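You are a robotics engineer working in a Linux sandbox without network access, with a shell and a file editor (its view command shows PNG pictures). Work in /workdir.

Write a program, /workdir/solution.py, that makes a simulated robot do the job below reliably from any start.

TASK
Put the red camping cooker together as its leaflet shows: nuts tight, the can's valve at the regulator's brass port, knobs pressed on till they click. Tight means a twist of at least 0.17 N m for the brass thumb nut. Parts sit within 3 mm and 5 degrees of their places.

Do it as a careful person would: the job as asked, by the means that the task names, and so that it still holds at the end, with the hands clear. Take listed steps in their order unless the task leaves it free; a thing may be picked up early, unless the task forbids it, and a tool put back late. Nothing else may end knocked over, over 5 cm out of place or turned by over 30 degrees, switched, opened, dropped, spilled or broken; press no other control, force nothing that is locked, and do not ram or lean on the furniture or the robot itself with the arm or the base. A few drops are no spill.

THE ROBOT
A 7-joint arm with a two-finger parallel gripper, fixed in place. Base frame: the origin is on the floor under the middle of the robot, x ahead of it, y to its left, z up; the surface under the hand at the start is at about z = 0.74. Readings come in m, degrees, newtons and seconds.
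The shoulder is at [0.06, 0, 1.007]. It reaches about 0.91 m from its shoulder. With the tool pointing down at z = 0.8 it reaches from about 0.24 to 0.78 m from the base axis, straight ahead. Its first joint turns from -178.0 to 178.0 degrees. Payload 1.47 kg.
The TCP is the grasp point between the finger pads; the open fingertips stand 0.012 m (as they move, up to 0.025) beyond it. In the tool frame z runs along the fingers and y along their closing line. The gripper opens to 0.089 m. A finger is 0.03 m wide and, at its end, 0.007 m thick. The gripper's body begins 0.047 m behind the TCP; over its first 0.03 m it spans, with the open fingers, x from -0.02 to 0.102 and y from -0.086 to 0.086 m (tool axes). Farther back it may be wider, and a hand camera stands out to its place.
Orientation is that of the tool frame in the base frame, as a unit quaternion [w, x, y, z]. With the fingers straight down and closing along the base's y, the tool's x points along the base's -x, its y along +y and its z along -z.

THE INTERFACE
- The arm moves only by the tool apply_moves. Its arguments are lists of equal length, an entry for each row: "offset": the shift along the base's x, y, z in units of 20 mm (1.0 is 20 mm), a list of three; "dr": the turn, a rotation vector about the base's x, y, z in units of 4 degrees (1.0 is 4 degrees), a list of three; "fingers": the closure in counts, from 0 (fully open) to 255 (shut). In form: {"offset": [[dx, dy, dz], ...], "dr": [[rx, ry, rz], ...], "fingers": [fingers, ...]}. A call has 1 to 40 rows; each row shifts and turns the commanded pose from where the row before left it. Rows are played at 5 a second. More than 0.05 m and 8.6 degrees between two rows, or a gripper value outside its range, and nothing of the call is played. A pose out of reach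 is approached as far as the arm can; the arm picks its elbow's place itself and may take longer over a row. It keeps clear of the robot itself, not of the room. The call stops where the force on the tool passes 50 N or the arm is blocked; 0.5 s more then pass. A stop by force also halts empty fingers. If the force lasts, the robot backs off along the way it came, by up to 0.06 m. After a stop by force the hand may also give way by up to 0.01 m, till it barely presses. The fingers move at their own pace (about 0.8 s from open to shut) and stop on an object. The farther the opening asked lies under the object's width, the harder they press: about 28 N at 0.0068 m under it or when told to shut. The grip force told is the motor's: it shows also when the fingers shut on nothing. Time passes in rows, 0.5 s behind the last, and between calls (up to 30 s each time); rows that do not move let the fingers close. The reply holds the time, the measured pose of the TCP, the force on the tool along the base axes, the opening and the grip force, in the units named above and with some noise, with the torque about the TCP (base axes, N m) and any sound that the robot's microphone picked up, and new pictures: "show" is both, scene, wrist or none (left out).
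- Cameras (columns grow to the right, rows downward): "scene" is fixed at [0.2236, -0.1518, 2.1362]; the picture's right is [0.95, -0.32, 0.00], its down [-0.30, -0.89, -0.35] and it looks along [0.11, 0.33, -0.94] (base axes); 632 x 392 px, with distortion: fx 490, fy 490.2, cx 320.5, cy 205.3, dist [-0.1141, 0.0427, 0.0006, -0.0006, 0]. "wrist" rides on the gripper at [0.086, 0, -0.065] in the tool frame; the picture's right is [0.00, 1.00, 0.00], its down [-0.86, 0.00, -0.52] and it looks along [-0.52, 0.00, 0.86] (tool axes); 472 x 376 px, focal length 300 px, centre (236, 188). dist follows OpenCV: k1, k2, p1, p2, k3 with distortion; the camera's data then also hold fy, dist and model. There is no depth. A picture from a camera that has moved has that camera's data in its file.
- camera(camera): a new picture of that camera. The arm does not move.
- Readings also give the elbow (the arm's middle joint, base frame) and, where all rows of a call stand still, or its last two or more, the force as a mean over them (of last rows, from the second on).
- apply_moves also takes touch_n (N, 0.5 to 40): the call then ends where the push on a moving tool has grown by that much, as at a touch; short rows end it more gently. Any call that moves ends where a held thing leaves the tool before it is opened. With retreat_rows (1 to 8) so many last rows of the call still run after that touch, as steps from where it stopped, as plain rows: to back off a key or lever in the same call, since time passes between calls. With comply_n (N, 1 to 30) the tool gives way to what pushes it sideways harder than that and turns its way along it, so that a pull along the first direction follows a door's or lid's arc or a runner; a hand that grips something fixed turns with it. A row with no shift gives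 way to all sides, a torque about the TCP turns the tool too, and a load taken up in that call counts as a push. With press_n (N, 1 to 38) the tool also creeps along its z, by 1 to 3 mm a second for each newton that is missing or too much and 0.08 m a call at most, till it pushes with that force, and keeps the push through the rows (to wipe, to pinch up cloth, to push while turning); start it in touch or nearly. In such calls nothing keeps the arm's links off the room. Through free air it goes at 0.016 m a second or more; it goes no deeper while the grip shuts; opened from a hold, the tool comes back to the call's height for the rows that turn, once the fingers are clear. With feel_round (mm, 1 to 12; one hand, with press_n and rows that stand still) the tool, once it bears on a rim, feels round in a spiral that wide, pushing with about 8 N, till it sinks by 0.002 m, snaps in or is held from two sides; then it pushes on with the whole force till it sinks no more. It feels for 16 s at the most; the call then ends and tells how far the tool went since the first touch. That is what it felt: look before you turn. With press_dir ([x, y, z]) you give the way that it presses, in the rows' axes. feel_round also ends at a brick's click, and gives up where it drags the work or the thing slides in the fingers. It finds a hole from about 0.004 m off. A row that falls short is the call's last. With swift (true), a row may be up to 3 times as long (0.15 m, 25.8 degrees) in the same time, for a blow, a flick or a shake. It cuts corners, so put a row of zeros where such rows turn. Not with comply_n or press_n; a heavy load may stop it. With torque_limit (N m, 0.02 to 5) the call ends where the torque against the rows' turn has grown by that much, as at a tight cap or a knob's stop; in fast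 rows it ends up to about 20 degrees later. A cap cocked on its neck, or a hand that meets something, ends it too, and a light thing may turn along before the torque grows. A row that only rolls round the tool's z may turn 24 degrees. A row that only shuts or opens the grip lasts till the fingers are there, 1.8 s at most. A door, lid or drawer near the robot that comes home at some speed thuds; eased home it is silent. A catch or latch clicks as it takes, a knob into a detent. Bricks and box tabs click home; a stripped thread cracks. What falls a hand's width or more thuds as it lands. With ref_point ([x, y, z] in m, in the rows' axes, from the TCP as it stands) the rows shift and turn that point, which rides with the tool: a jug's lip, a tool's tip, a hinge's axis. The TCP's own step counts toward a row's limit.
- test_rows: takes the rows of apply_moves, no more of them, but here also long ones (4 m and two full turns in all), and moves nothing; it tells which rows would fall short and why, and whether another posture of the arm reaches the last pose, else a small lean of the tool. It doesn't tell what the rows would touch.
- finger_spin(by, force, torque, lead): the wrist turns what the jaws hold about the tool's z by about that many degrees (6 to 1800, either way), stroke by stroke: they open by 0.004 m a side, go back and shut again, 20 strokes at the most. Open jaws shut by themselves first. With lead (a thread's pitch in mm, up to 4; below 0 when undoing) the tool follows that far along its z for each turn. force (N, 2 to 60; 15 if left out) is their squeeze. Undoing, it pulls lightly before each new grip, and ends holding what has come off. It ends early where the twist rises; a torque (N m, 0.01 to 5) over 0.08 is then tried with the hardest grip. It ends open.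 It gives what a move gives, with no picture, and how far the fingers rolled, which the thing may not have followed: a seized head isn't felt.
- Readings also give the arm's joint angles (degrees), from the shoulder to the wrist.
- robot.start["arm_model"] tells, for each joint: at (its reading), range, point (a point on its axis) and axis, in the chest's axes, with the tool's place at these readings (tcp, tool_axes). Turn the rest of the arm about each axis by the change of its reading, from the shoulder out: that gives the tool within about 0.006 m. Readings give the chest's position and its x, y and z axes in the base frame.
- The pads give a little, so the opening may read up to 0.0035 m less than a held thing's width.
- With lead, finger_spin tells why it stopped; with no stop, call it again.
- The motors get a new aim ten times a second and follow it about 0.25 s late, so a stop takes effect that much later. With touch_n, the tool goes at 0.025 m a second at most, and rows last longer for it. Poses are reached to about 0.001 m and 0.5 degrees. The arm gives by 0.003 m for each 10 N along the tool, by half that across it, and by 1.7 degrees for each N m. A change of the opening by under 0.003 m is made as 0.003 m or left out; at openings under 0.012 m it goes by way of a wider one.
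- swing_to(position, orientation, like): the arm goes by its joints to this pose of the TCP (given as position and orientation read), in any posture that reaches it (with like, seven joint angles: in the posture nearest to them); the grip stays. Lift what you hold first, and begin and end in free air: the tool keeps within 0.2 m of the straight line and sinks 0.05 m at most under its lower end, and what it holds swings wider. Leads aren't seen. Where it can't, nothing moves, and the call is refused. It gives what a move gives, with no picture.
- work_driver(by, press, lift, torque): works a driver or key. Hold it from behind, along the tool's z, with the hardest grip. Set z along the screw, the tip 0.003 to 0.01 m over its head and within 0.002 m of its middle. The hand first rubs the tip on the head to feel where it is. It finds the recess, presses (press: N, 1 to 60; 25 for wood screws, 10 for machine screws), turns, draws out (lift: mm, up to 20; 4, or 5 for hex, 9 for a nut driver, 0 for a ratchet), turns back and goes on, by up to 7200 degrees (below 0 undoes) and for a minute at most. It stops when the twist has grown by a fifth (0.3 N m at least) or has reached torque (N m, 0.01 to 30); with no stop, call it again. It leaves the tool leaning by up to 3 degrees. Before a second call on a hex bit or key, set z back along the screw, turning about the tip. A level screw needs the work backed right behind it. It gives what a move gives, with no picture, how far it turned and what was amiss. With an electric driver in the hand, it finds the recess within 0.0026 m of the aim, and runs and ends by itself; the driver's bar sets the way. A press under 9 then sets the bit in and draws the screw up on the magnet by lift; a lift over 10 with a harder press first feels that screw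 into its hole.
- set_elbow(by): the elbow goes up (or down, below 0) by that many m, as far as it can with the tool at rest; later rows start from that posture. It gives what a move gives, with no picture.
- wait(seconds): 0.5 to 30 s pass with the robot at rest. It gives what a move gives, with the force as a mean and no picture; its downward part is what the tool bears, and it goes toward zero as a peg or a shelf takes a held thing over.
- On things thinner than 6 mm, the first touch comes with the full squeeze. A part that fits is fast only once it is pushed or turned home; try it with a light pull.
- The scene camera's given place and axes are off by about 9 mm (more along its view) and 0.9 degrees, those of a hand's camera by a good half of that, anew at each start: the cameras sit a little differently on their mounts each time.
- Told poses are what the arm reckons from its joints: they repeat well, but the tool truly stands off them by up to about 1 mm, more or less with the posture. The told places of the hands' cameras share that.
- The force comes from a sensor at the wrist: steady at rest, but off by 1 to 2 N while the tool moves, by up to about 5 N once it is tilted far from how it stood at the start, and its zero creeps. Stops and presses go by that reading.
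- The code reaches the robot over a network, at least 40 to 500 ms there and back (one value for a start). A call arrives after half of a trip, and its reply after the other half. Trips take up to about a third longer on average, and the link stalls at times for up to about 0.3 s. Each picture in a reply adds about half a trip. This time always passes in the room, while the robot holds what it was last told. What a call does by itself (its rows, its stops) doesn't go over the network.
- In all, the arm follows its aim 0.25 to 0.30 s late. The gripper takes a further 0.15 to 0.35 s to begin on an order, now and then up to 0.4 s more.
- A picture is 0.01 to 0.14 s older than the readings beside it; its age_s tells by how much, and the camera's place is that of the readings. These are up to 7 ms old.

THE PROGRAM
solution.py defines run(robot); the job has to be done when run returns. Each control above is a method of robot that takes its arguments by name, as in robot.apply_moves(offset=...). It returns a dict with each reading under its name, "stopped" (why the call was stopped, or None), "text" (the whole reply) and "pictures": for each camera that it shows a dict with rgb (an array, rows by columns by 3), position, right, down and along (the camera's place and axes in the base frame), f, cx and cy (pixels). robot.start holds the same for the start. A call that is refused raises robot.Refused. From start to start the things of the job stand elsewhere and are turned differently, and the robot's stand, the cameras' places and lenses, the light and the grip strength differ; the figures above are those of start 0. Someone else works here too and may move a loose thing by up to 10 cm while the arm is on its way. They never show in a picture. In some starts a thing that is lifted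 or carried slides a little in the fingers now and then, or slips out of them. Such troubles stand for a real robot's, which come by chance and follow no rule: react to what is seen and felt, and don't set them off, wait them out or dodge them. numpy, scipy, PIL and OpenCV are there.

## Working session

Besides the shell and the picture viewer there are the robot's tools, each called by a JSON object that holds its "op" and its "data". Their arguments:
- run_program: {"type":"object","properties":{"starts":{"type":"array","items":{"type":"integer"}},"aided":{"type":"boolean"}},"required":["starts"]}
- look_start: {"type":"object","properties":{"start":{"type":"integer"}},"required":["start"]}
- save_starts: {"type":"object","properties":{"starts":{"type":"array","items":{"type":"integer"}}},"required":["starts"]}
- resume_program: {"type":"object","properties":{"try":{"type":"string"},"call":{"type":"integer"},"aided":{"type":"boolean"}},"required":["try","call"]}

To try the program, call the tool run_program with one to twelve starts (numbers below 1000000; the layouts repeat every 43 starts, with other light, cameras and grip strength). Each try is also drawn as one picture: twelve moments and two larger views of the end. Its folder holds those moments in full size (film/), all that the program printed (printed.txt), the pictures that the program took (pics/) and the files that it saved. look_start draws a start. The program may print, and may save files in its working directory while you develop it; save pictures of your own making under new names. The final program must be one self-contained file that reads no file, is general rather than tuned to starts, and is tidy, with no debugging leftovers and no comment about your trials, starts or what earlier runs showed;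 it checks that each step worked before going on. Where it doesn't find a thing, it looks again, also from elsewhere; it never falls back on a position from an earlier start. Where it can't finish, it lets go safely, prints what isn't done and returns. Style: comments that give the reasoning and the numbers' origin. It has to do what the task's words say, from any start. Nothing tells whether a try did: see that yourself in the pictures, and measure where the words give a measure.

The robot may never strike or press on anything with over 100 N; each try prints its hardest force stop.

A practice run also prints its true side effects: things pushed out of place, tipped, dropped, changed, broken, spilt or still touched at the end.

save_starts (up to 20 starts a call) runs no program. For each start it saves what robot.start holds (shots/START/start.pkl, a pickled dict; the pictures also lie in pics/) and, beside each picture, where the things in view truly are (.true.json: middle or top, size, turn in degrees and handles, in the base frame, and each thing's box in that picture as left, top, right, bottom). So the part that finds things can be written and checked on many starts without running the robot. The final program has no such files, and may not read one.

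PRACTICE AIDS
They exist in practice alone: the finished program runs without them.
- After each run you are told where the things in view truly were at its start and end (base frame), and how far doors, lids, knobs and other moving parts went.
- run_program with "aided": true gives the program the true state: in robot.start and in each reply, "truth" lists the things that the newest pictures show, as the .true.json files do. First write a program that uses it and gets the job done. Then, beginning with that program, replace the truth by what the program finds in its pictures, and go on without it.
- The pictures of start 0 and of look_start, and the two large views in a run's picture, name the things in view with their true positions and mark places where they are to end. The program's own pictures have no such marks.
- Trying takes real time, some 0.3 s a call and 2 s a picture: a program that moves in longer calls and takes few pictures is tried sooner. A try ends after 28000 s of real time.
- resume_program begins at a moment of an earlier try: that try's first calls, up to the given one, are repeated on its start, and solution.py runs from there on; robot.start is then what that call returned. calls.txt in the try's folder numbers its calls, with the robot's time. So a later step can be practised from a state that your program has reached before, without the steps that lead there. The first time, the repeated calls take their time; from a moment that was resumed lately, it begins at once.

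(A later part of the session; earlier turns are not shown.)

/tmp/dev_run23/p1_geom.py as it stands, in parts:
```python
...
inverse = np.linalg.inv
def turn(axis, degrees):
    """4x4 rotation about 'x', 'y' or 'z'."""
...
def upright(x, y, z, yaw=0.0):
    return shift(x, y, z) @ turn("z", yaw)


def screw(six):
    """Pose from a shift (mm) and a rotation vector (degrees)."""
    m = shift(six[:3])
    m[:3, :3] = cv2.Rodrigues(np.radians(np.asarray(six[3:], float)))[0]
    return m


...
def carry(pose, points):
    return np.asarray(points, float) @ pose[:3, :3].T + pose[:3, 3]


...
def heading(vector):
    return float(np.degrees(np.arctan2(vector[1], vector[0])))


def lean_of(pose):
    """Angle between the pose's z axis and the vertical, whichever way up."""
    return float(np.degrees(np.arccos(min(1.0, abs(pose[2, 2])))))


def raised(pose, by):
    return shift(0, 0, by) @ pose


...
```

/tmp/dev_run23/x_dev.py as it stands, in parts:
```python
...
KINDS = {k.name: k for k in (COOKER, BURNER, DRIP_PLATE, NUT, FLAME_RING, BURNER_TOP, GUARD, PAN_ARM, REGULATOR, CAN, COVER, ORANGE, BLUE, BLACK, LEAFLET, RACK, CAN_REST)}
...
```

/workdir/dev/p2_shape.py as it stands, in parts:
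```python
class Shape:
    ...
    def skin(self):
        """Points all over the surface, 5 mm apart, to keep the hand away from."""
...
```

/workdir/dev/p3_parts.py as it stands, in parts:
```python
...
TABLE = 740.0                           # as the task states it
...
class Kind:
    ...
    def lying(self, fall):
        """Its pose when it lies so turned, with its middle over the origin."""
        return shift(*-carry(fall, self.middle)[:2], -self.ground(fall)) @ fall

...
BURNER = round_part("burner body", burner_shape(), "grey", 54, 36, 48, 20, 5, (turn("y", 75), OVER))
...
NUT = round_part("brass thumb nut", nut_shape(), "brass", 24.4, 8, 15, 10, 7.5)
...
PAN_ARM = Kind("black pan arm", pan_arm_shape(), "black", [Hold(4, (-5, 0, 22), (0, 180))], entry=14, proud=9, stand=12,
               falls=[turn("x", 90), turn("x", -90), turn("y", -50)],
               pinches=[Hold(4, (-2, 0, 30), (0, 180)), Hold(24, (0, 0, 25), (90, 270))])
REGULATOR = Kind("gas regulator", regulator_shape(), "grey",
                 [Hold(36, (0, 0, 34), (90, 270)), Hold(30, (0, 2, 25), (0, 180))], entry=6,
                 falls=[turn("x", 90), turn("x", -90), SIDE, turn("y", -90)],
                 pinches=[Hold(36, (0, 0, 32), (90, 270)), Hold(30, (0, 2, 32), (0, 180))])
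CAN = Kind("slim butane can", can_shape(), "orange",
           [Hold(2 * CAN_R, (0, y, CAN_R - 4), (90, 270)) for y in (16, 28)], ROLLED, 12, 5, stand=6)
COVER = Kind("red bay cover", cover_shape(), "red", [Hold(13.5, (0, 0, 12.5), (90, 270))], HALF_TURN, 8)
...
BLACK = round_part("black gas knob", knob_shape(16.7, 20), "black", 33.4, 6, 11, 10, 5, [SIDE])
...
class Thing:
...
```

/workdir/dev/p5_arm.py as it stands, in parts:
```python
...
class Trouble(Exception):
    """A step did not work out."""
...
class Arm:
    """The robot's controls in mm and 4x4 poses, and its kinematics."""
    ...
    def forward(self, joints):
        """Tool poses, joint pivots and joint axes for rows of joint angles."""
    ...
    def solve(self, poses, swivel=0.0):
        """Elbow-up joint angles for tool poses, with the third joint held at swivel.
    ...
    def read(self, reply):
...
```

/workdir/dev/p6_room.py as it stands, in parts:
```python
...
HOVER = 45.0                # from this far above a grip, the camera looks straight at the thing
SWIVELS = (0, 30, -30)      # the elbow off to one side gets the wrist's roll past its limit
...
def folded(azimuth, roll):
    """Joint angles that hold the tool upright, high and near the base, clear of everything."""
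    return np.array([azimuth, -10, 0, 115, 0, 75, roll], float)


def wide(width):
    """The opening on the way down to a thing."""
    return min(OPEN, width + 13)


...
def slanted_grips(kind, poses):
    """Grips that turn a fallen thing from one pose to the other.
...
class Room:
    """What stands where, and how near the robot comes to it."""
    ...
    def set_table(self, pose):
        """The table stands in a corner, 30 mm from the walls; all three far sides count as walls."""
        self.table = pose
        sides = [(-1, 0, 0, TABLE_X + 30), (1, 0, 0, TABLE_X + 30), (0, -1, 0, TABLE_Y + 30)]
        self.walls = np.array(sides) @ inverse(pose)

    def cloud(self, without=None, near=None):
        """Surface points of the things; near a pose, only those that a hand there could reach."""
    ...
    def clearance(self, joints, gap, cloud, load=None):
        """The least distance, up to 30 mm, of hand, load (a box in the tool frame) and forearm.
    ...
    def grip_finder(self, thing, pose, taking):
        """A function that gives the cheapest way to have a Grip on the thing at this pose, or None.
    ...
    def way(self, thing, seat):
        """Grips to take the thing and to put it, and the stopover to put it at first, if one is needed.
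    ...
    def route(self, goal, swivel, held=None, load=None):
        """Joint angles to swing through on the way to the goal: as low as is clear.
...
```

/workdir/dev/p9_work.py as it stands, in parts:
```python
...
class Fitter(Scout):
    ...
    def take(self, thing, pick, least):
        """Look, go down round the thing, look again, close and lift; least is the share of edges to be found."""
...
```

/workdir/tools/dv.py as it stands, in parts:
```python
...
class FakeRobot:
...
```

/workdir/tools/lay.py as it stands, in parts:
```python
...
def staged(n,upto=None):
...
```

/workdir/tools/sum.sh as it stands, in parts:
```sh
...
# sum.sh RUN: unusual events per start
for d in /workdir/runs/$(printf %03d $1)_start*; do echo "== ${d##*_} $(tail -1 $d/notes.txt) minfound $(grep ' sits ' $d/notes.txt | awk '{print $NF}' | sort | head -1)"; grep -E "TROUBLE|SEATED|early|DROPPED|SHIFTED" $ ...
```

{"op": "run_program", "data": {"starts": [46,50,54,58], "aided": true}}

```text
start 46: the program crashed; ended at 222 s after 143 calls; force stops 0; side effects: camp nut is still touched; picture: runs/026_start46/film.png
truly, at the start (base frame, m): red camping cooker middle [0.551, 0.024, 0.784], turned -91.0 degrees; burner body middle [0.657, 0.231, 0.767], turned -30.0 degrees; brass flame ring middle [0.334, 0.18, 0.749], turned -114.0 degrees; black burner top middle [0.351, 0.073, 0.748], turned -54.0 degrees; steel drip plate middle [0.394, 0.33, 0.748], turned 2.0 degrees; wind guard ring middle [0.658, 0.374, 0.754], turned 53.0 degrees; black pan arm middle [0.322, -0.182, 0.774], turned -90.0 degrees; black pan arm middle [0.364, -0.182, 0.774], turned -90.0 degrees; black pan arm middle [0.406, -0.182, 0.774], turned -90.0 degrees; black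 pan arm middle [0.448, -0.182, 0.774], turned -90.0 degrees; gas regulator middle [0.286, -0.302, 0.767], turned -53.0 degrees; slim butane can middle [0.55, -0.341, 0.771], turned -93.0 degrees; red bay cover middle [0.587, -0.205, 0.753], turned -92.0 degrees; brass thumb nut middle [0.362, -0.03, 0.751], turned -57.0 degrees; brass thumb nut middle [0.3, 0.0, 0.751], turned -112.0 degrees; black gas knob middle [0.415, -0.29, 0.75], turned 78.0 degrees
truly, at the end (base frame, m): red camping cooker middle [0.551, 0.024, 0.784], turned -91.0 degrees; burner body middle [0.568, 0.068, 0.797], turned -48.0 degrees; brass flame ring middle [0.334, 0.18, 0.749], turned -114.0 degrees; black burner top middle [0.351, 0.073, 0.748], turned -54.0 degrees; steel drip plate middle [0.569, 0.068, 0.824], turned -92.0 degrees; wind guard ring middle [0.658, 0.374, 0.754], turned 53.0 degrees; black pan arm middle [0.322, -0.182, 0.774], turned -90.0 degrees; black pan arm middle [0.364, -0.182, 0.774], turned -90.0 degrees; black pan arm middle [0.406, -0.182, 0.774], turned -90.0 degrees; black pan arm middle [0.448, -0.182, 0.774], turned -90.0 degrees; gas regulator middle [0.286, -0.302, 0.767], turned -53.0 degrees; slim butane can middle [0.55, -0.341, 0.771], turned -93.0 degrees; red bay cover middle [0.587, -0.205, 0.753], turned -92.0 degrees; brass thumb nut middle [0.363, -0.03, 0.796], turned -57.0 degrees; brass thumb nut middle [0.3, 0.0, 0.751], turned -112.0 degrees; black gas knob middle [0.415, -0.29, 0.75], turned 78.0 degrees
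Traceback (most recent call last):
  File "solution.py", line 1798, in run
    fitter.mount(*step)
    ~~~~~~~~~~~~^^^^^^^
  File "solution.py", line 1770, in mount
    put = self.fetch(kind, place(), max(0.38, 0.52 - 0.07 * attempt))
  File "solution.py", line 1862, in fetch
    if kind in DROPS and thing not in DONE and not any(np.linalg.norm(seat[:3, 3] - s) < 10 for s in DONE if isinstance(s, np.ndarray)):
                         ^^^^^^^^^^^^^^^^^
ValueError: The truth value of an array with more than one element is ambiguous. Use a.any() or a.all()

start 50: the program ran to its end; ended at 875 s after 583 calls; force stops 0; side effects: none; picture: runs/026_start50/film.png
truly, at the start (base frame, m): red camping cooker middle [0.528, 0.305, 0.784], turned -46.0 degrees; burner body middle [0.407, 0.463, 0.767], turned 150.0 degrees; brass flame ring middle [0.319, 0.258, 0.749], turned -127.0 degrees; black burner top middle [0.378, 0.179, 0.748], turned -45.0 degrees; steel drip plate middle [0.223, 0.41, 0.748], turned 69.0 degrees; wind guard ring middle [0.422, 0.633, 0.754], turned -126.0 degrees; black pan arm middle [0.515, -0.003, 0.774], turned -47.0 degrees; black pan arm middle [0.546, 0.025, 0.774], turned -47.0 degrees; black pan arm middle [0.577, 0.054, 0.774], turned -47.0 degrees; black pan arm middle [0.607, 0.083, 0.774], turned -47.0 degrees; gas regulator middle [0.595, -0.046, 0.767], turned 81.0 degrees; slim butane can middle [0.862, 0.107, 0.771], turned -43.0 degrees; red bay cover middle [0.728, 0.168, 0.753], turned -43.0 degrees; brass thumb nut middle [0.415, 0.136, 0.751], turned 44.0 degrees; brass thumb nut middle [0.511, 0.107, 0.751], turned 41.0 degrees; black gas knob middle [0.752, 0.019, 0.75], turned -18.0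 degrees
truly, at the end (base frame, m): red camping cooker middle [0.528, 0.305, 0.784], turned -46.0 degrees; burner body middle [0.258, 0.46, 0.776], turned 151.0 degrees; brass flame ring middle [0.319, 0.258, 0.749], turned -127.0 degrees; black burner top middle [0.378, 0.179, 0.748], turned -45.0 degrees; steel drip plate middle [0.223, 0.41, 0.748], turned 69.0 degrees; wind guard ring middle [0.422, 0.633, 0.754], turned -126.0 degrees; black pan arm middle [0.515, -0.003, 0.774], turned -47.0 degrees; black pan arm middle [0.546, 0.025, 0.774], turned -47.0 degrees; black pan arm middle [0.577, 0.054, 0.774], turned -47.0 degrees; black pan arm middle [0.607, 0.083, 0.774], turned -47.0 degrees; gas regulator middle [0.595, -0.046, 0.767], turned 81.0 degrees; slim butane can middle [0.862, 0.107, 0.771], turned -43.0 degrees; red bay cover middle [0.728, 0.168, 0.753], turned -43.0 degrees; brass thumb nut middle [0.415, 0.136, 0.751], turned 44.0 degrees; brass thumb nut middle [0.511, 0.107, 0.751], turned 41.0 degrees; black gas knob middle [0.752, 0.019, 0.75], turned -18.0 degrees
Stopped because the burner body was not found. Not done: burner body, steel drip plate, brass thumb nut, black pan arm, black pan arm, black pan arm, gas regulator, orange spark button, black gas knob

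start 54: the program ran to its end; ended at 210 s after 97 calls; force stops 0; side effects: none; picture: runs/026_start54/film.png
truly, at the start (base frame, m): red camping cooker middle [0.46, 0.365, 0.784], turned -45.0 degrees; burner body middle [0.316, 0.496, 0.767], turned 143.0 degrees; brass flame ring middle [0.252, 0.298, 0.749], turned -132.0 degrees; black burner top middle [0.31, 0.231, 0.748], turned -21.0 degrees; steel drip plate middle [0.159, 0.439, 0.748], turned -52.0 degrees; wind guard ring middle [0.281, 0.617, 0.754], turned -98.0 degrees; black pan arm middle [0.451, 0.04, 0.774], turned -43.0 degrees; black pan arm middle [0.48, 0.07, 0.774], turned -43.0 degrees; black pan arm middle [0.508, 0.101, 0.774], turned -43.0 degrees; black pan arm middle [0.537, 0.132, 0.774], turned -43.0 degrees; gas regulator middle [0.522, -0.007, 0.767], turned -91.0 degrees; slim butane can middle [0.768, 0.122, 0.771], turned -33.0 degrees; red bay cover middle [0.688, 0.284, 0.753], turned -48.0 degrees; brass thumb nut middle [0.399, 0.211, 0.751], turned 26.0 degrees; brass thumb nut middle [0.412, 0.142, 0.751], turned 128.0 degrees; black gas knob middle [0.626, 0.131, 0.75], turned -10.0 degrees
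truly, at the end (base frame, m): red camping cooker middle [0.46, 0.365, 0.784], turned -45.0 degrees; burner body middle [0.66, 0.047, 0.761], turned 118.0 degrees; brass flame ring middle [0.252, 0.298, 0.749], turned -132.0 degrees; black burner top middle [0.31, 0.231, 0.748], turned -21.0 degrees; steel drip plate middle [0.159, 0.439, 0.748], turned -52.0 degrees; wind guard ring middle [0.281, 0.617, 0.754], turned -98.0 degrees; black pan arm middle [0.451, 0.04, 0.774], turned -43.0 degrees; black pan arm middle [0.48, 0.07, 0.774], turned -43.0 degrees; black pan arm middle [0.508, 0.101, 0.774], turned -43.0 degrees; black pan arm middle [0.537, 0.132, 0.774], turned -43.0 degrees; gas regulator middle [0.522, -0.007, 0.767], turned -91.0 degrees; slim butane can middle [0.768, 0.122, 0.771], turned -33.0 degrees; red bay cover middle [0.688, 0.284, 0.753], turned -48.0 degrees; brass thumb nut middle [0.399, 0.211, 0.751], turned 26.0 degrees; brass thumb nut middle [0.412, 0.142, 0.751], turned 128.0 degrees; black gas knob middle [0.626, 0.131, 0.75], turned -10.0 degrees
Stopped because there is no room to set the fallen burner body upright. Not done: burner body, steel drip plate, brass thumb nut, black pan arm, black pan arm, black pan arm, gas regulator, orange spark button, black gas knob

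start 58: the program crashed; ended at 293 s after 195 calls; force stops 0; side effects: camp nut is still touched; picture: runs/026_start58/film.png
truly, at the start (base frame, m): red camping cooker middle [0.499, -0.175, 0.784], turned -91.0 degrees; burner body middle [0.567, 0.035, 0.767], turned 107.0 degrees; brass flame ring middle [0.316, -0.049, 0.749], turned 7.0 degrees; black burner top middle [0.299, -0.151, 0.748], turned -109.0 degrees; steel drip plate middle [0.391, 0.126, 0.748], turned -76.0 degrees; wind guard ring middle [0.594, 0.186, 0.754], turned -17.0 degrees; black pan arm middle [0.315, -0.402, 0.774], turned -86.0 degrees; black pan arm middle [0.356, -0.399, 0.774], turned -86.0 degrees; black pan arm middle [0.398, -0.396, 0.774], turned -86.0 degrees; black pan arm middle [0.44, -0.394, 0.774], turned -86.0 degrees; gas regulator middle [0.314, -0.505, 0.767], turned -75.0 degrees; slim butane can middle [0.62, -0.549, 0.771], turned -80.0 degrees; red bay cover middle [0.588, -0.401, 0.753], turned -92.0 degrees; brass thumb nut middle [0.316, -0.221, 0.751], turned -50.0 degrees; brass thumb nut middle [0.312, -0.321, 0.751], turned 46.0 degrees; black gas knob middle [0.493, -0.506, 0.75], turned -101.0 degrees
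truly, at the end (base frame, m): red camping cooker middle [0.499, -0.175, 0.784], turned -91.0 degrees; burner body middle [0.517, -0.13, 0.797], turned -35.0 degrees; brass flame ring middle [0.316, -0.049, 0.749], turned 7.0 degrees; black burner top middle [0.299, -0.151, 0.748], turned -109.0 degrees; steel drip plate middle [0.518, -0.13, 0.824], turned -91.0 degrees; wind guard ring middle [0.595, 0.189, 0.754], turned -18.0 degrees; black pan arm middle [0.315, -0.402, 0.774], turned -86.0 degrees; black pan arm middle [0.356, -0.399, 0.774], turned -86.0 degrees; black pan arm middle [0.398, -0.396, 0.774], turned -86.0 degrees; black pan arm middle [0.44, -0.394, 0.774], turned -86.0 degrees; gas regulator middle [0.314, -0.505, 0.767], turned -75.0 degrees; slim butane can middle [0.62, -0.549, 0.771], turned -80.0 degrees; red bay cover middle [0.588, -0.401, 0.753], turned -92.0 degrees; brass thumb nut middle [0.316, -0.221, 0.751], turned -50.0 degrees; brass thumb nut middle [0.312, -0.32, 0.796], turned 46.0 degrees; black gas knob middle [0.493, -0.506, 0.75], turned -101.0 degrees
Traceback (most recent call last):
  File "solution.py", line 1798, in run
    fitter.mount(*step)
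    ~~~~~~~~~~~~^^^^^^^
  File "solution.py", line 1770, in mount
    put = self.fetch(kind, place(), max(0.38, 0.52 - 0.07 * attempt))
  File "solution.py", line 1862, in fetch
    if kind in DROPS and thing not in DONE and not any(np.linalg.norm(seat[:3, 3] - s) < 10 for s in DONE if isinstance(s, np.ndarray)):
                         ^^^^^^^^^^^^^^^^^
ValueError: The truth value of an array with more than one element is ambiguous. Use a.any() or a.all()
```

```bash
cd /workdir && for s in 46 58 54 50; do echo == $s; awk '/TEST DROP/{p=1} p{print} /sits burner/{exit}' runs/026_start$s/notes.txt | sed -E 's/stopped in row [0-9]+: the force on the tool.*/TOUCH/; s/ +/ /g; s/-0\. /0. /g; s/burner body//' | grep -v "red camp" | cut -c1-125 | head -22; done
```

```text
== 46
 t=106 TROUBLE TEST DROP
 t=108 DROPPED  [620. 252.7 820.5] T[-22. 3.4 -80.6] tilt0/0
 found  [597. 257. 740.] m=0.73 T[ 1. -1. -0.1] tilt0/0
 t=126 way  0 0 0.26 0.25 False
 [5] t=134 refit  d=[ 0.2 -0.5 0.4 0. 0. 0. ] f=0.90 gap=66.9 T[ 0.8 -0.4 -0.5] tilt0/0
 [6] t=140 refit  d=[-0.1 0. 0. 0. 0. 0. ] f=0.89 gap=66.9 T[ 0.9 -0.4 -0.5] tilt0/0
 [7] t=140 refit  d=[ 0.2 0.1 0.2 0. 0. 0. ] f=0.90 gap=66.9 T[ 0.7 -0.5 -0.6] tilt0/0
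 [8] t=142 held  d=[-0.1 0.1 0. -0.1 0. 0.1] f=0.00 gap=53.6 T[ 0.8 -0.7 -0.6] tilt0/0
 [9] t=149 held  d=[ 0.3 0. 0.3 0. 0. 0. ] f=0.92 gap=53.6 T[ 0.2 -0.2 -1. ] tilt0/0
 [11] t=151 held  d=[0. 0. 0. 0. 0. 0.] f=0.90 gap=53.6 T[ 0.2 -0.9 -1.2] tilt0/0
 t=158 lowered [0.6 0. 0.4] [ 0.5 -0.1 0.2] TOUCH
 [14] t=165 refit  d=[-0.9 -0.3 0.2 -0.4 0.3 0. ] f=0.81 gap=58.9 T[ 0.2 -0.6 -0.5] tilt0/1
 t=165 sits  [ 0.1 -0.7 0.2 -0.3 -0.4 0. ] 0.81
== 58
 t=101 TROUBLE TEST DROP
 t=103 DROPPED  [572.7 45.3 820.4] T[-21.7 42.6 -86.5] tilt76/0
 found  [539.3 65.2 755.5] m=0.64 T[-0.6 -0.3 -1.5] tilt76/75
 t=121 way  33 42 0.35 0.37 True
 [5] t=130 refit  d=[-0.5 0.6 -1.1 0. 0. -0.6] f=0.81 gap=66.9 T[-0.4 -0.7 -0.4] tilt76/75
 [6] t=136 refit  d=[ 0.2 0. 0. 0. 0. 0. ] f=0.65 gap=66.9 T[-0.6 -0.7 -0.4] tilt76/75
 [7] t=136 refit  d=[ 0.3 0. 0.2 0. 0. 0.4] f=0.76 gap=66.9 T[-0.7 -0.8 -0.6] tilt76/75
 [8] t=138 held  d=[-0.2 0. 0.1 0. 0.1 -0.2] f=0.00 gap=54.1 T[-0.6 -0.8 -0.6] tilt76/75
 t=140 TROUBLE the arm found no clear way to a pose
 [9] t=148 held  d=[ 0. -0.1 0. 0. 0. 0. ] f=0.75 gap=54.1 T[-0.9 -0.7 0. ] tilt76/75
 [10] t=149 held  d=[0. 0. 0. 0. 0. 0.] f=0.77 gap=54.1 T[-0.2 -0.8 0. ] tilt76/75
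 t=156 lowered [-0.4 -0.1 -0.2] [-0.5 0.4 0.1] TOUCH
 t=161 way  27 48 0.31 0.39 True
 [11] t=167 refit  d=[ 0.1 -0.8 -0.3 0. 0. 0.9] f=0.79 gap=67.2 T[-0.5 -0.2 -0.3] tilt76/75
 [12] t=172 refit  d=[0. 0. 0. 0. 0. -0.1] f=0.59 gap=67.2 T[-0.5 -0.2 -0.3] tilt76/75
 [13] t=172 refit  d=[ 0. 0.4 0.3 0. 0. -0.2] f=0.77 gap=67.2 T[-0.6 -0.5 -0.5] tilt76/75
 [14] t=174 held  d=[0. 0. 0.1 0. 0.2 0.1] f=0.00 gap=54.1 T[-0.5 -0.5 -0.6] tilt76/75
 [15] t=184 held  d=[-0.1 0. 0.3 0. 0. 0. ] f=0.93 gap=54.1 T[-0.6 -1.5 -0.2] tilt1/0
 [16] t=186 held  d=[ 0. 0. 0. 0. 0. 0.] f=0.92 gap=54.1 T[-1.3 -1.4 -0.5] tilt1/0
 t=192 lowered [-0.1 0.4 0.3] [-1.4 -1.2 0.7] TOUCH
 t=197 way  0 0 0.21 0.28 False
 [17] t=204 refit  d=[-0.6 0.8 0.3 0. 0. 0. ] f=0.90 gap=67.2 T[-0.2 -1.5 -0.4] tilt0/0
== 54
 t=127 TROUBLE TEST DROP
 t=130 DROPPED  [628.4 13.9 820.7] T[ 31.7 33.1 -86.8] tilt76/0
 found  [635.9 34.9 755.5] m=0.63 T[ 1. -0.2 -1.5] tilt76/75
 t=156 TROUBLE there is no room to set the fallen  upright
 t=167 TROUBLE there is no room to set the fallen  upright
 t=176 TROUBLE there is no room to set the fallen  upright
 t=186 TROUBLE there is no room to set the fallen  upright
 t=196 TROUBLE there is no room to set the fallen  upright
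t=210 cpu 61.061728525
== 50
 t=114 TROUBLE TEST DROP
 t=116 DROPPED  [285.1 545.4 820.4] T[-27.2 -85.4 -71.5] tilt164/0
 found  [224.3 565.9 755.5] m=0.21 T[ 41.6 -81. 13.5] tilt164/75
 found  [408.5 -36.4 794.3] m=0.29 
 found  [404.3 -29.2 794.3] m=0.24 T[-146.3 489.2 8.8] tilt164/180
 t=261 TROUBLE the  was not found
 found  [421.4 528.5 755.5] m=0.16 T[-162.6 -94.7 13.5] tilt164/75
 found  [409.4 -35.5 794.3] m=0.28 
 found  [403.6 -28.8 794.3] m=0.24 T[-145.6 488.8 8.8] tilt164/180
 t=408 TROUBLE the  was not found
 found  [281.6 543.8 755.5] m=0.24 T[-13.2 -59.8 13.5] tilt164/75
 found  [408.3 -36.6 794.3] m=0.31 
 found  [403.7 -23.8 794.3] m=0.23 T[-145.7 483.8 8.8] tilt164/180
 t=563 TROUBLE the  was not found
 found  [428.2 528.6 755.5] m=0.19 T[-169. -94.8 13.5] tilt164/75
 found  [408.1 -36.4 794.3] m=0.29 
 found  [404.7 -29.5 794.3] m=0.23 T[-146.7 489.5 8.8] tilt164/180
 t=708 TROUBLE the  was not found
 found  [418.1 528.7 755.5] m=0.16 T[-159.5 -94.9 13.5] tilt164/75
 found  [408.4 -36.3 794.3] m=0.28 
 found  [403.8 -29. 794.3] m=0.23 T[-145.8 489. 8.8] tilt164/180
 t=860 TROUBLE the  was not found
```

```bash
cd /workdir && cat > /tmp/t2.py <<'E'
exec(open('/workdir/tools/lay.py').read())
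import collections,re
def fromlog(r,i):
    d=glob.glob(f"/workdir/runs/{int(r.split('_')[0]):03d}_start{r.split('_')[1]}")[0]; L=pickle.load(open(d+'/log.pkl','rb')); e=L[i]
    room=Room(Arm(FakeRobot(int(r.split('_')[1])%43))); room.things=[Thing(KINDS[n],p) for n,p in e['things']]
    v=np.array(re.search(r'table \[(.*?)\]',open(d+'/notes.txt').read())[1].split(),float); room.set_table(screw(v)); return room,e,L
if __name__=='__main__':
    room,e,L=fromlog('26_54',3); tr=[t for t in L[4]['truth'] if t['name']==BURNER.name][0]; print(tr)
    c=1000*np.array(tr['centre']); a=heading(c[:2]-[635.9,34.9])
    t=Thing(BURNER,upright(635.9,34.9,755.5,a)@turn('y',75)); room.things.append(t)
    now=BURNER.lying(BURNER.falls[0]); take=room.grip_finder(t,t.pose,True)
    for g in sorted(slanted_grips(BURNER,(now,now)),key=lambda g:g.cost)[:30]:
        q,m=room.arm.solve([t.pose@g.hand]); print(round(lean_of(t.pose@g.hand)),round(m[0]),round(room.clearance(q[0],67,room.cloud(t))),round(room.clearance(q[0],67,np.zeros((0,3)))),bool(take(g)),end='; ')
    print(sorted((round(np.linalg.norm(carry(o.pose,o.kind.shape.skin)[:,:2]-c[:2],axis=1).min()),o.kind.name) for o in room.things)[:4])
E
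python /tmp/t2.py; cat > /tmp/t3.py <<'E'
exec(open('/workdir/tools/lay.py').read())
import collections
rng=np.random.default_rng(1); R=collections.Counter()
def go(room,goal,sw,held=None,grip=None):
    load=None
    if held: skin=carry(grip,held.kind.shape.skin); load=np.array([skin.min(0),skin.max(0)])
    why=[]
    for c in sorted(SWIVELS,key=lambda s:abs(s-sw)):
        try:
            p=room.route(goal,c,held,load); room.arm.joints=p[-1] if p else room.arm.joints; room.arm.tool=goal; return
        except NoWay as e: why.append(str(e)[-14:])
    raise Trouble(' '.join(why))
for n in range(int(sys.argv[1]),43,6):
    for kind in (BURNER,NUT,PAN_ARM,REGULATOR,BLACK,COVER,CAN):
        s=staged(n,kind)
        if not s: continue
        room,t,S,tp=s; p0=t.pose.copy(); arm=room.arm
        for fi,fall in enumerate(kind.falls[:1] or [np.eye(4)]):
            tree=cKDTree(room.cloud(t)[:,:2])
            for _ in range(999):
                a=rng.uniform(0,.7); xy=(1-a)*p0[:2,3]+a*S[:2,3]+rng.normal(0,50,2); q=carry(inverse(tp),[*xy,TABLE])
                if tree.query(xy)[0]>min(kind.shape.radius,60)+25 and abs(q[0])<400 and abs(q[1])<300: break
            else: continue
            t.pose=upright(*xy,TABLE,rng.uniform(0,360))@kind.lying(fall)
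            arm.joints=folded(heading(xy),0); arm.tool=arm.forward(arm.joints[None])[0][0]; room.swivel=0
            try:
                for k in range(5):
                    st='plan';a,b,spot=room.way(t,S); arm.gap=wide(a.width)
                    st='pick';go(room,raised(t.pose@a.hand,HOVER),a.swivel); arm.gap=a.width; end=S if spot is None else spot
                    st='put';go(room,raised(end@b.hand,kind.entry+28),b.swivel,t,inverse(b.hand))
                    if spot is None: break
                    t.pose=spot
                R['ok']+=1
            except Trouble as e: print(n,kind.name,k,st,e,round(lean_of(t.pose@a.hand)) if st!='plan' else '',flush=True)
print(R)
E
(timeout 500 python /tmp/t3.py 0 > /tmp/o0 & timeout 500 python /tmp/t3.py 3 > /tmp/o3; wait); cat /tmp/o0 /tmp/o3
```

```text
{'name': 'burner body', 'centre': [0.66, 0.047, 0.761], 'size': [0.054, 0.054, 0.054], 'yaw': 118.0, 'tilt': 76, 'foot_top_z': [0.729, 0.794]}
3 11 -2 26 False; 3 45 -3 26 False; 3 8 -2 26 False; 3 37 -3 26 False; 9 7 -2 23 False; 9 27 -2 25 False; 9 15 -2 25 False; 9 52 -3 23 False; 15 21 -2 24 False; 15 58 -3 21 False; 15 6 -2 21 False; 15 16 -2 24 False; 21 -9 -2 18 False; 21 0 -6 21 False; 21 32 -3 24 False; 21 62 -3 19 False; 27 51 -3 23 False; 27 61 -3 17 False; 27 -99 -2 17 False; 27 -99 -14 22 False; 33 62 -3 22 False; 33 -99 3 15 False; 33 -99 -19 21 False; 33 62 -3 16 False; 39 61 -3 12 False; 39 -99 12 14 False; 39 -99 -14 13 False; 39 51 -3 14 False; 45 50 -3 0 False; 45 33 -3 13 False; [(2, 'burner body'), (32, 'blue lock knob'), (69, 'slim butane can'), (74, 'can rest')]
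6 brass thumb nut 0 plan there is no room to set the fallen brass thumb nut upright 
6 red bay cover 0 put room at a pose room at a pose room at a pose 20
12 burner body 0 plan there is no room to set the fallen burner body upright 
24 brass thumb nut 0 plan there is no room to set the fallen brass thumb nut upright 
30 gas regulator 0 put ay for the arm s out of reach ay for the arm 24
Counter({'ok': 39})
9 red bay cover 0 plan there is no room to take the red bay cover and put it in its place 
15 brass thumb nut 0 plan there is no room to set the fallen brass thumb nut upright 
39 burner body 0 plan there is no room to set the fallen burner body upright 
Counter({'ok': 38})
```

```bash
cd /workdir && ls && ls dev tools && wc -l dev/*.py solution.py
```

```text
build.sh
dev
pics
runs
shots
solution.py
start0
tools
v
dev:
cal.pkl
e1.py
e2.py
e3.py
kin.py
lib0.py
p0_head.py
p1_geom.py
p2_shape.py
p3_parts.py
p4_vision.py
p5_arm.py
p6_room.py
p7_search.py
p8_job.py
p9_work.py
tb.pkl
tb43.pkl
x_a1.py
x_a2.py
x_a3.py
x_a4.py
x_a5.py
x_dev.py
x_drop.py
x_drop2.py

tools:
cam.py
ck.py
dv.py
ev.py
lay.py
lg.py
meas.py
pl.sh
sheet.py
showlog.py
sits.py
slide1.py
slips.py
sub.py
sum.sh
sv.py
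tab.py
    12 dev/e1.py
    35 dev/e2.py
    36 dev/e3.py
    23 dev/kin.py
    52 dev/lib0.py
    14 dev/p0_head.py
    62 dev/p1_geom.py
   112 dev/p2_shape.py
   274 dev/p3_parts.py
   236 dev/p4_vision.py
   144 dev/p5_arm.py
   277 dev/p6_room.py
   142 dev/p7_search.py
   254 dev/p8_job.py
   292 dev/p9_work.py
    59 dev/x_a1.py
    14 dev/x_a2.py
    17 dev/x_a3.py
     8 dev/x_a4.py
    11 dev/x_a5.py
    48 dev/x_dev.py
    23 dev/x_drop.py
    22 dev/x_drop2.py
  1877 solution.py
  4044 total
```

```bash
cd /workdir && cat dev/p9_work.py
```

```text
# ---------------------------------------------------------------- the work

TOUCH = 6.0                 # N; well over the force reading's error in motion, too little to shift a grip
TRIES = 6                   # for each step


class Fitter(Scout):
    """Takes the parts and fits them."""

    def __init__(self, robot):
        super().__init__(robot)
        self.pick, self.origin = None, None     # the latest Grip, and where its thing stood

    def holding(self):
        """Whether the opening is still the held thing's width; the pads give by up to 3.5 mm."""
        return -min(4, 0.6 * self.pick.width) < self.arm.gap - self.pick.width < 3

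    def follow(self, view):
        """See how the held thing has moved in the fingers.  A pan arm, seen edge-on, does not show it."""
        thing, kind = self.held, self.held.kind
        thing.pose = view.tool @ self.grip
        if not self.holding():
            raise Trouble(f"the {kind.name} is no longer in the fingers")
        note("arm in hand", self, view)
        if kind is PAN_ARM:
            return
        # Any part may slide down.  Big ones also swing about the pads, and big round ones twist between them.
        pads = view.tool @ shift(0, 0, tip_depth(self.pick.width) - 6)
        swing, twist = 8 * (kind.shape.radius > 40), 8 * (kind in (GUARD, DRIP_PLATE))
        poses = [raised(pads @ turn("z", a) @ turn("y", b) @ inverse(pads) @ thing.pose, rise)
                 for a in span(twist, 1) for b in span(swing, 2) for rise in span(14, 1)]
        spread = np.array([0.7, 0.4, 0.7, 2 * (kind is GUARD), swing / 8, twist / 4])
        pose, found = fit([view], kind.shape, best_of([view], kind.shape, poses), spread, (), pads, (5, 4, 3, 2, 1.5, 1.5))
        note("held", thing, pose, found, [view], ())
        self.grip = inverse(view.tool) @ pose

    def take(self, thing, pick, least):
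        """Look, go down round the thing, look again, close and lift; least is the share of edges to be found."""
        arm, kind, views = self.arm, thing.kind, []
        self.pick = pick
        arm.fingers(wide(pick.width))
        if kind is PAN_ARM:
            # From the grip it is seen edge-on, which leaves its place along its length open.
            across = heading(thing.pose[:3, 1])
            views = self.close_up(carry(thing.pose, kind.middle), (across, across + 180))
        self.travel(raised(thing.pose @ pick.hand, HOVER), pick.swivel)
        thing.lost = True
        views.append(arm.look())
        if self.refit(thing, views, 6, level(2, 2, 0.5)) < least:
            raise Trouble(f"the {kind.name} is not where it was")
        for height in (HOVER - 12, 6, 0):
            goal = thing.pose @ pick.hand
            if arm.move(raised(goal, height), step=5 if height else 1.5, still=1, touch_n=TOUCH):
                note("met", arm.tool[2, 3] - goal[2, 3])
                if arm.tool[2, 3] > goal[2, 3] + 2:
                    raise Trouble(f"the fingers met something on the way down to the {kind.name}")
                arm.move(raised(arm.tool, 0.7))     # they have only touched the table
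        views.append(arm.look())
        if self.in_sight(thing, views[-1]) and self.refit(thing, views[-1:], 0, level(0.3, 0.3)) < 0.3:
            raise Trouble(f"the {kind.name} has moved away")
        self.refit(thing, views, 0, level(1, 1, 0.7))
        arm.fingers(max(0, pick.width - 9))         # 7 mm under the width gives the full 28 N
        if not self.holding():
            raise Trouble(f"the fingers did not close on the {kind.name}")
        # The jaws centre the thing and square its faces; only the plate's round collar keeps its turn.
        off = unscrew(inverse(arm.tool) @ thing.pose @ pick.hand) * (kind is not GUARD, 0, 1, 0, 1, kind is DRIP_PLATE)
        self.held, self.grip, self.origin = thing, screw(off) @ inverse(pick.hand), thing.pose
        thing.lost = False
        note("grip", self)
        # No part weighs near 12 N, so a greater pull means that it is caught.
        if arm.move(raised(arm.tool, HOVER), step=5, touch_n=12):
            note("lift", arm.reply["stopped"])
            self.let_go()
            thing.lost = True
            raise Trouble(f"the {kind.name} did not come up")

    def bring(self, place, put, on_cooker):
        """Bring the held thing just over place(), which moves as the cooker is refitted; gives the tool's goal."""
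        arm, kind = self.arm, self.held.kind
        same = min(kind.alike, key=lambda s: np.abs(s @ inverse(self.grip) - put.hand)[:3, :3].sum())

        def goal():
            return place() @ same @ inverse(self.grip)

        self.travel(raised(goal(), kind.entry + 28), put.swivel)
        for height in (10, 3):
            view = arm.look()
            self.follow(view)
            if on_cooker:
                self.refit_cooker([view])
            if arm.move(raised(goal(), kind.entry + height), step=5, still=1, touch_n=TOUCH):
                note("early", arm.tool[2, 3] - goal()[2, 3], arm.reply["stopped"])
                break
        return goal()

    def proud(self, goal):
        """How far the held thing is still over its place."""
        if not self.holding():
            raise Trouble(f"the {self.held.kind.name} is no longer in the fingers")
        return self.arm.tool[2, 3] - goal[2, 3]

    def lower(self, goal):
        """Go down till the held thing touches."""
        self.arm.move(raised(goal, -3), step=1.2, touch_n=TOUCH)
        note("lowered", self.arm.tool[:3, 3] - goal[:3, 3], self.arm.force, (self.arm.reply["stopped"] or "")[:60])
        return self.proud(goal)

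    def push(self, goal, **feeling):
        """Push the held thing down lightly."""
        self.arm.move(still=4, press_n=10, press_dir=[0, 0, -1], **feeling)
        note("felt" if feeling else "pushed", self.arm.tool[:3, 3] - goal[:3, 3], self.arm.force, self.arm.reply["stopped"])
        return self.proud(goal)

    def let_go(self):
        thing, arm = self.held, self.arm
        thing.pose, self.held = arm.tool @ self.grip, None
        arm.fingers(max(arm.gap, loose(self.pick.width)))
        if lean_of(arm.tool) > 25:                  # slanted fingers may stand under an overhang
            arm.move(arm.tool @ shift(0, 0, -12), step=4)
        arm.move(raised(arm.tool, HOVER), step=8, still=1)

    def set_down(self, spot, put):
        thing = self.held
        self.lower(self.bring(lambda: spot, put, False))
        self.let_go()
        thing.pose = spot

    def fetch(self, kind, seat, least):
        """Get a part of this kind into the hand, held as its seat needs it; gives the Grip to put it with."""
        for _ in range(6):
            thing = self.seek(kind)
            pick, put, spot = self.room.way(thing, seat)
            note("way", kind.name, round(lean_of(thing.pose @ pick.hand)), round(lean_of(put.hand)), pick.cost, put.cost, spot is not None)
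            thing.tried += [pick.hand, put.hand]
            self.take(thing, pick, least)
            if spot is None:
                return put
            self.set_down(spot, put)
        raise Trouble(f"the {kind.name} cannot be held as its place needs it")

    def screw_down(self):
        """Turn the nut down its stud, some 7 turns of 1 mm, till the twist is well over the 0.17 N m asked for.

        With one turn to a call the strokes keep to the middle of the wrist's range.  More would
        drive the wrist to its limit, and the elbow ever farther aside.
        """
        arm = self.arm
        for _ in range(14):
            stopped = arm.read(self.robot.finger_spin(by=360, force=15, torque=0.25, lead=1.0))
            note("spin", arm.tool[2, 3], stopped, arm.reply.get("heard"), arm.reply.get("fingers rolled"), arm.joints[[2, 6]])
            if stopped and "torque" in stopped:
                return True
            if abs(arm.joints[2]) > 45:
                arm.read(self.robot.set_elbow(by=0.2))
        return False

    def press_home(self, knob):
        """Press on the knob with the shut fingertips, harder and harder, till it clicks.

        Pushed by its sides it would slide through the pads.  Push fits take up to 35 N.  Of
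        leaning fingers the low corner goes on its middle, or they would cock it on its stem.
        """
        arm = self.arm
        top = carry(knob.pose, (0, 0, knob.kind.shape.points[:, 2].max()))
        arm.fingers(0)
        corner = np.clip(-160 * arm.tool[2, 0], -14, 14)
        goal = shift(top - carry(arm.tool, (corner, 0, tip_depth(0)))) @ arm.tool
        arm.move(raised(goal, 8), step=8, still=1, touch_n=TOUCH)
        arm.move(goal, step=1.2, touch_n=TOUCH)
        note("on knob", arm.tool[:3, 3] - goal[:3, 3], arm.force, (arm.reply["stopped"] or "")[:20])
        for force in (12, 20, 28, 34, 38):
            if not arm.clicked:
                arm.move(still=8, press_n=force, press_dir=[0, 0, -1])
                note("press", force, arm.tool[:3, 3] - goal[:3, 3], arm.force, arm.reply["stopped"], arm.reply.get("heard"))
        arm.move(raised(goal, 25), step=8)
        arm.fingers(loose(self.pick.width))

    def fit_in(self, place, put):
        """Put the held part in its place, let go only once it is down, and make it fast if it is to be."""
        arm, thing, kind = self.arm, self.held, self.held.kind
        arm.clicked = False
        for _ in range(3):
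            goal = self.bring(place, put, True)
            # A snug part only needs a push; feeling round with it would drag the cooker along.
            if any(way(goal) < kind.proud for way in (self.lower, self.push, partial(self.push, feel_round=3))):
                break
            arm.move(raised(goal, kind.entry + 20), step=8)
        else:
            raise Trouble(f"the {kind.name} does not go into its place")
        # A nut that has been turned or a knob that has clicked would lift the cooker if it were taken again.
        thing.mounted = kind is NUT
        tight = kind is not NUT or self.screw_down()
        self.let_go()
        thing.pose = place()
        if not tight:
            raise Trouble(f"a {kind.name} does not get tight")
        if kind in KNOBS:
            if not arm.clicked:
                self.press_home(thing)
            if not arm.clicked:
                raise Trouble(f"the {kind.name} does not click")
            thing.mounted = True

    def check(self, thing, place):
        """See the part at its place, from two sides, and from more while there is doubt.

        The limits leave a margin to the task's 3 mm and 5 degrees for the error of the fit.
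        """
        kind, views = thing.kind, [self.arm.look()]
        side = heading(views[0].pose[:3, 3] - thing.pose[:3, 3])
        for sides in ((90, -90), (-90, 180), (45, 135, -45, -135)):
            views += self.close_up(carry(place(), kind.middle), [side + s for s in sides])
            thing.pose = place()
            self.refit_cooker(views, thing)
            thing.pose = place()
            found = self.refit(thing, views, 3, np.full(6, 1.5))
            off = shift(-kind.middle) @ inverse(place()) @ thing.pose @ shift(kind.middle)
            note("sits", kind.name, unscrew(off), found)
            if found > 0.48 and np.linalg.norm(off[:3, 3]) < 2.4 and lean_of(off) < 4:
                thing.mounted = True
                return
        thing.lost = found <= 0.48
        raise Trouble(f"the {kind.name} does not sit right")

    def free_hand(self):
        """After a mishap: lift the hand clear, and put what it still holds back where it came from."""
        arm, thing = self.arm, self.held
        arm.move(still=3)                           # empty fingers take a moment to close
        if thing and not self.holding():
            thing.pose, thing.lost, self.held = arm.tool @ self.grip, True, None
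            note("DROPPED", self, thing)
        if not self.held:
            arm.fingers(loose(arm.gap))
        if arm.tool[2, 3] < TABLE + 170:
            arm.move(raised(arm.tool, HOVER), step=8, still=1)
        if self.held:
            self.set_down(self.origin, self.pick)

    def mount(self, kind, host_kind, seat):
        """Do one step of the leaflet, and do it again where something went amiss."""
        host = next(t for t in self.room.things if t.kind is host_kind)
        thing = None

        def place():
            return host.pose @ seat

        for attempt in range(TRIES):
            try:
                if attempt:
                    self.free_hand()
                if self.cooker.lost:
                    self.refind_cooker()
                put = self.fetch(kind, place(), max(0.38, 0.52 - 0.07 * attempt))
                thing = self.held
                self.fit_in(place, put)
                self.check(thing, place)
                return
            except Trouble as trouble:
                note("TROUBLE", trouble)
                if attempt == TRIES - 1 or (thing and thing.mounted):
                    raise Trouble(trouble) from trouble

    def withdraw(self):
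        """Leave the hand empty and clear.  What cannot be put back is lowered onto whatever is under it."""
        arm = self.arm
        try:
            self.free_hand()
        except Trouble:
            if self.held:
                arm.move(raised(arm.tool, TABLE - arm.tool[2, 3]), step=5, touch_n=TOUCH)
                self.let_go()
        self.travel(arm.forward(folded(arm.joints[0], arm.joints[6])[None])[0][0])


def run(robot):
    fitter, done = Fitter(robot), 0
    note("job", fitter)
    try:
        fitter.survey()
        for step in STEPS:
            fitter.mount(*step)
            done += 1
        print("The cooker is put together.")
    except Trouble as trouble:
        print(f"Stopped because {trouble}. Not done:", ", ".join(kind.name for kind, _, _ in STEPS[done:]))
    try:
        fitter.withdraw()
    except Trouble as trouble:
        print(f"The hand could not be drawn back: {trouble}")
    note("end")
```

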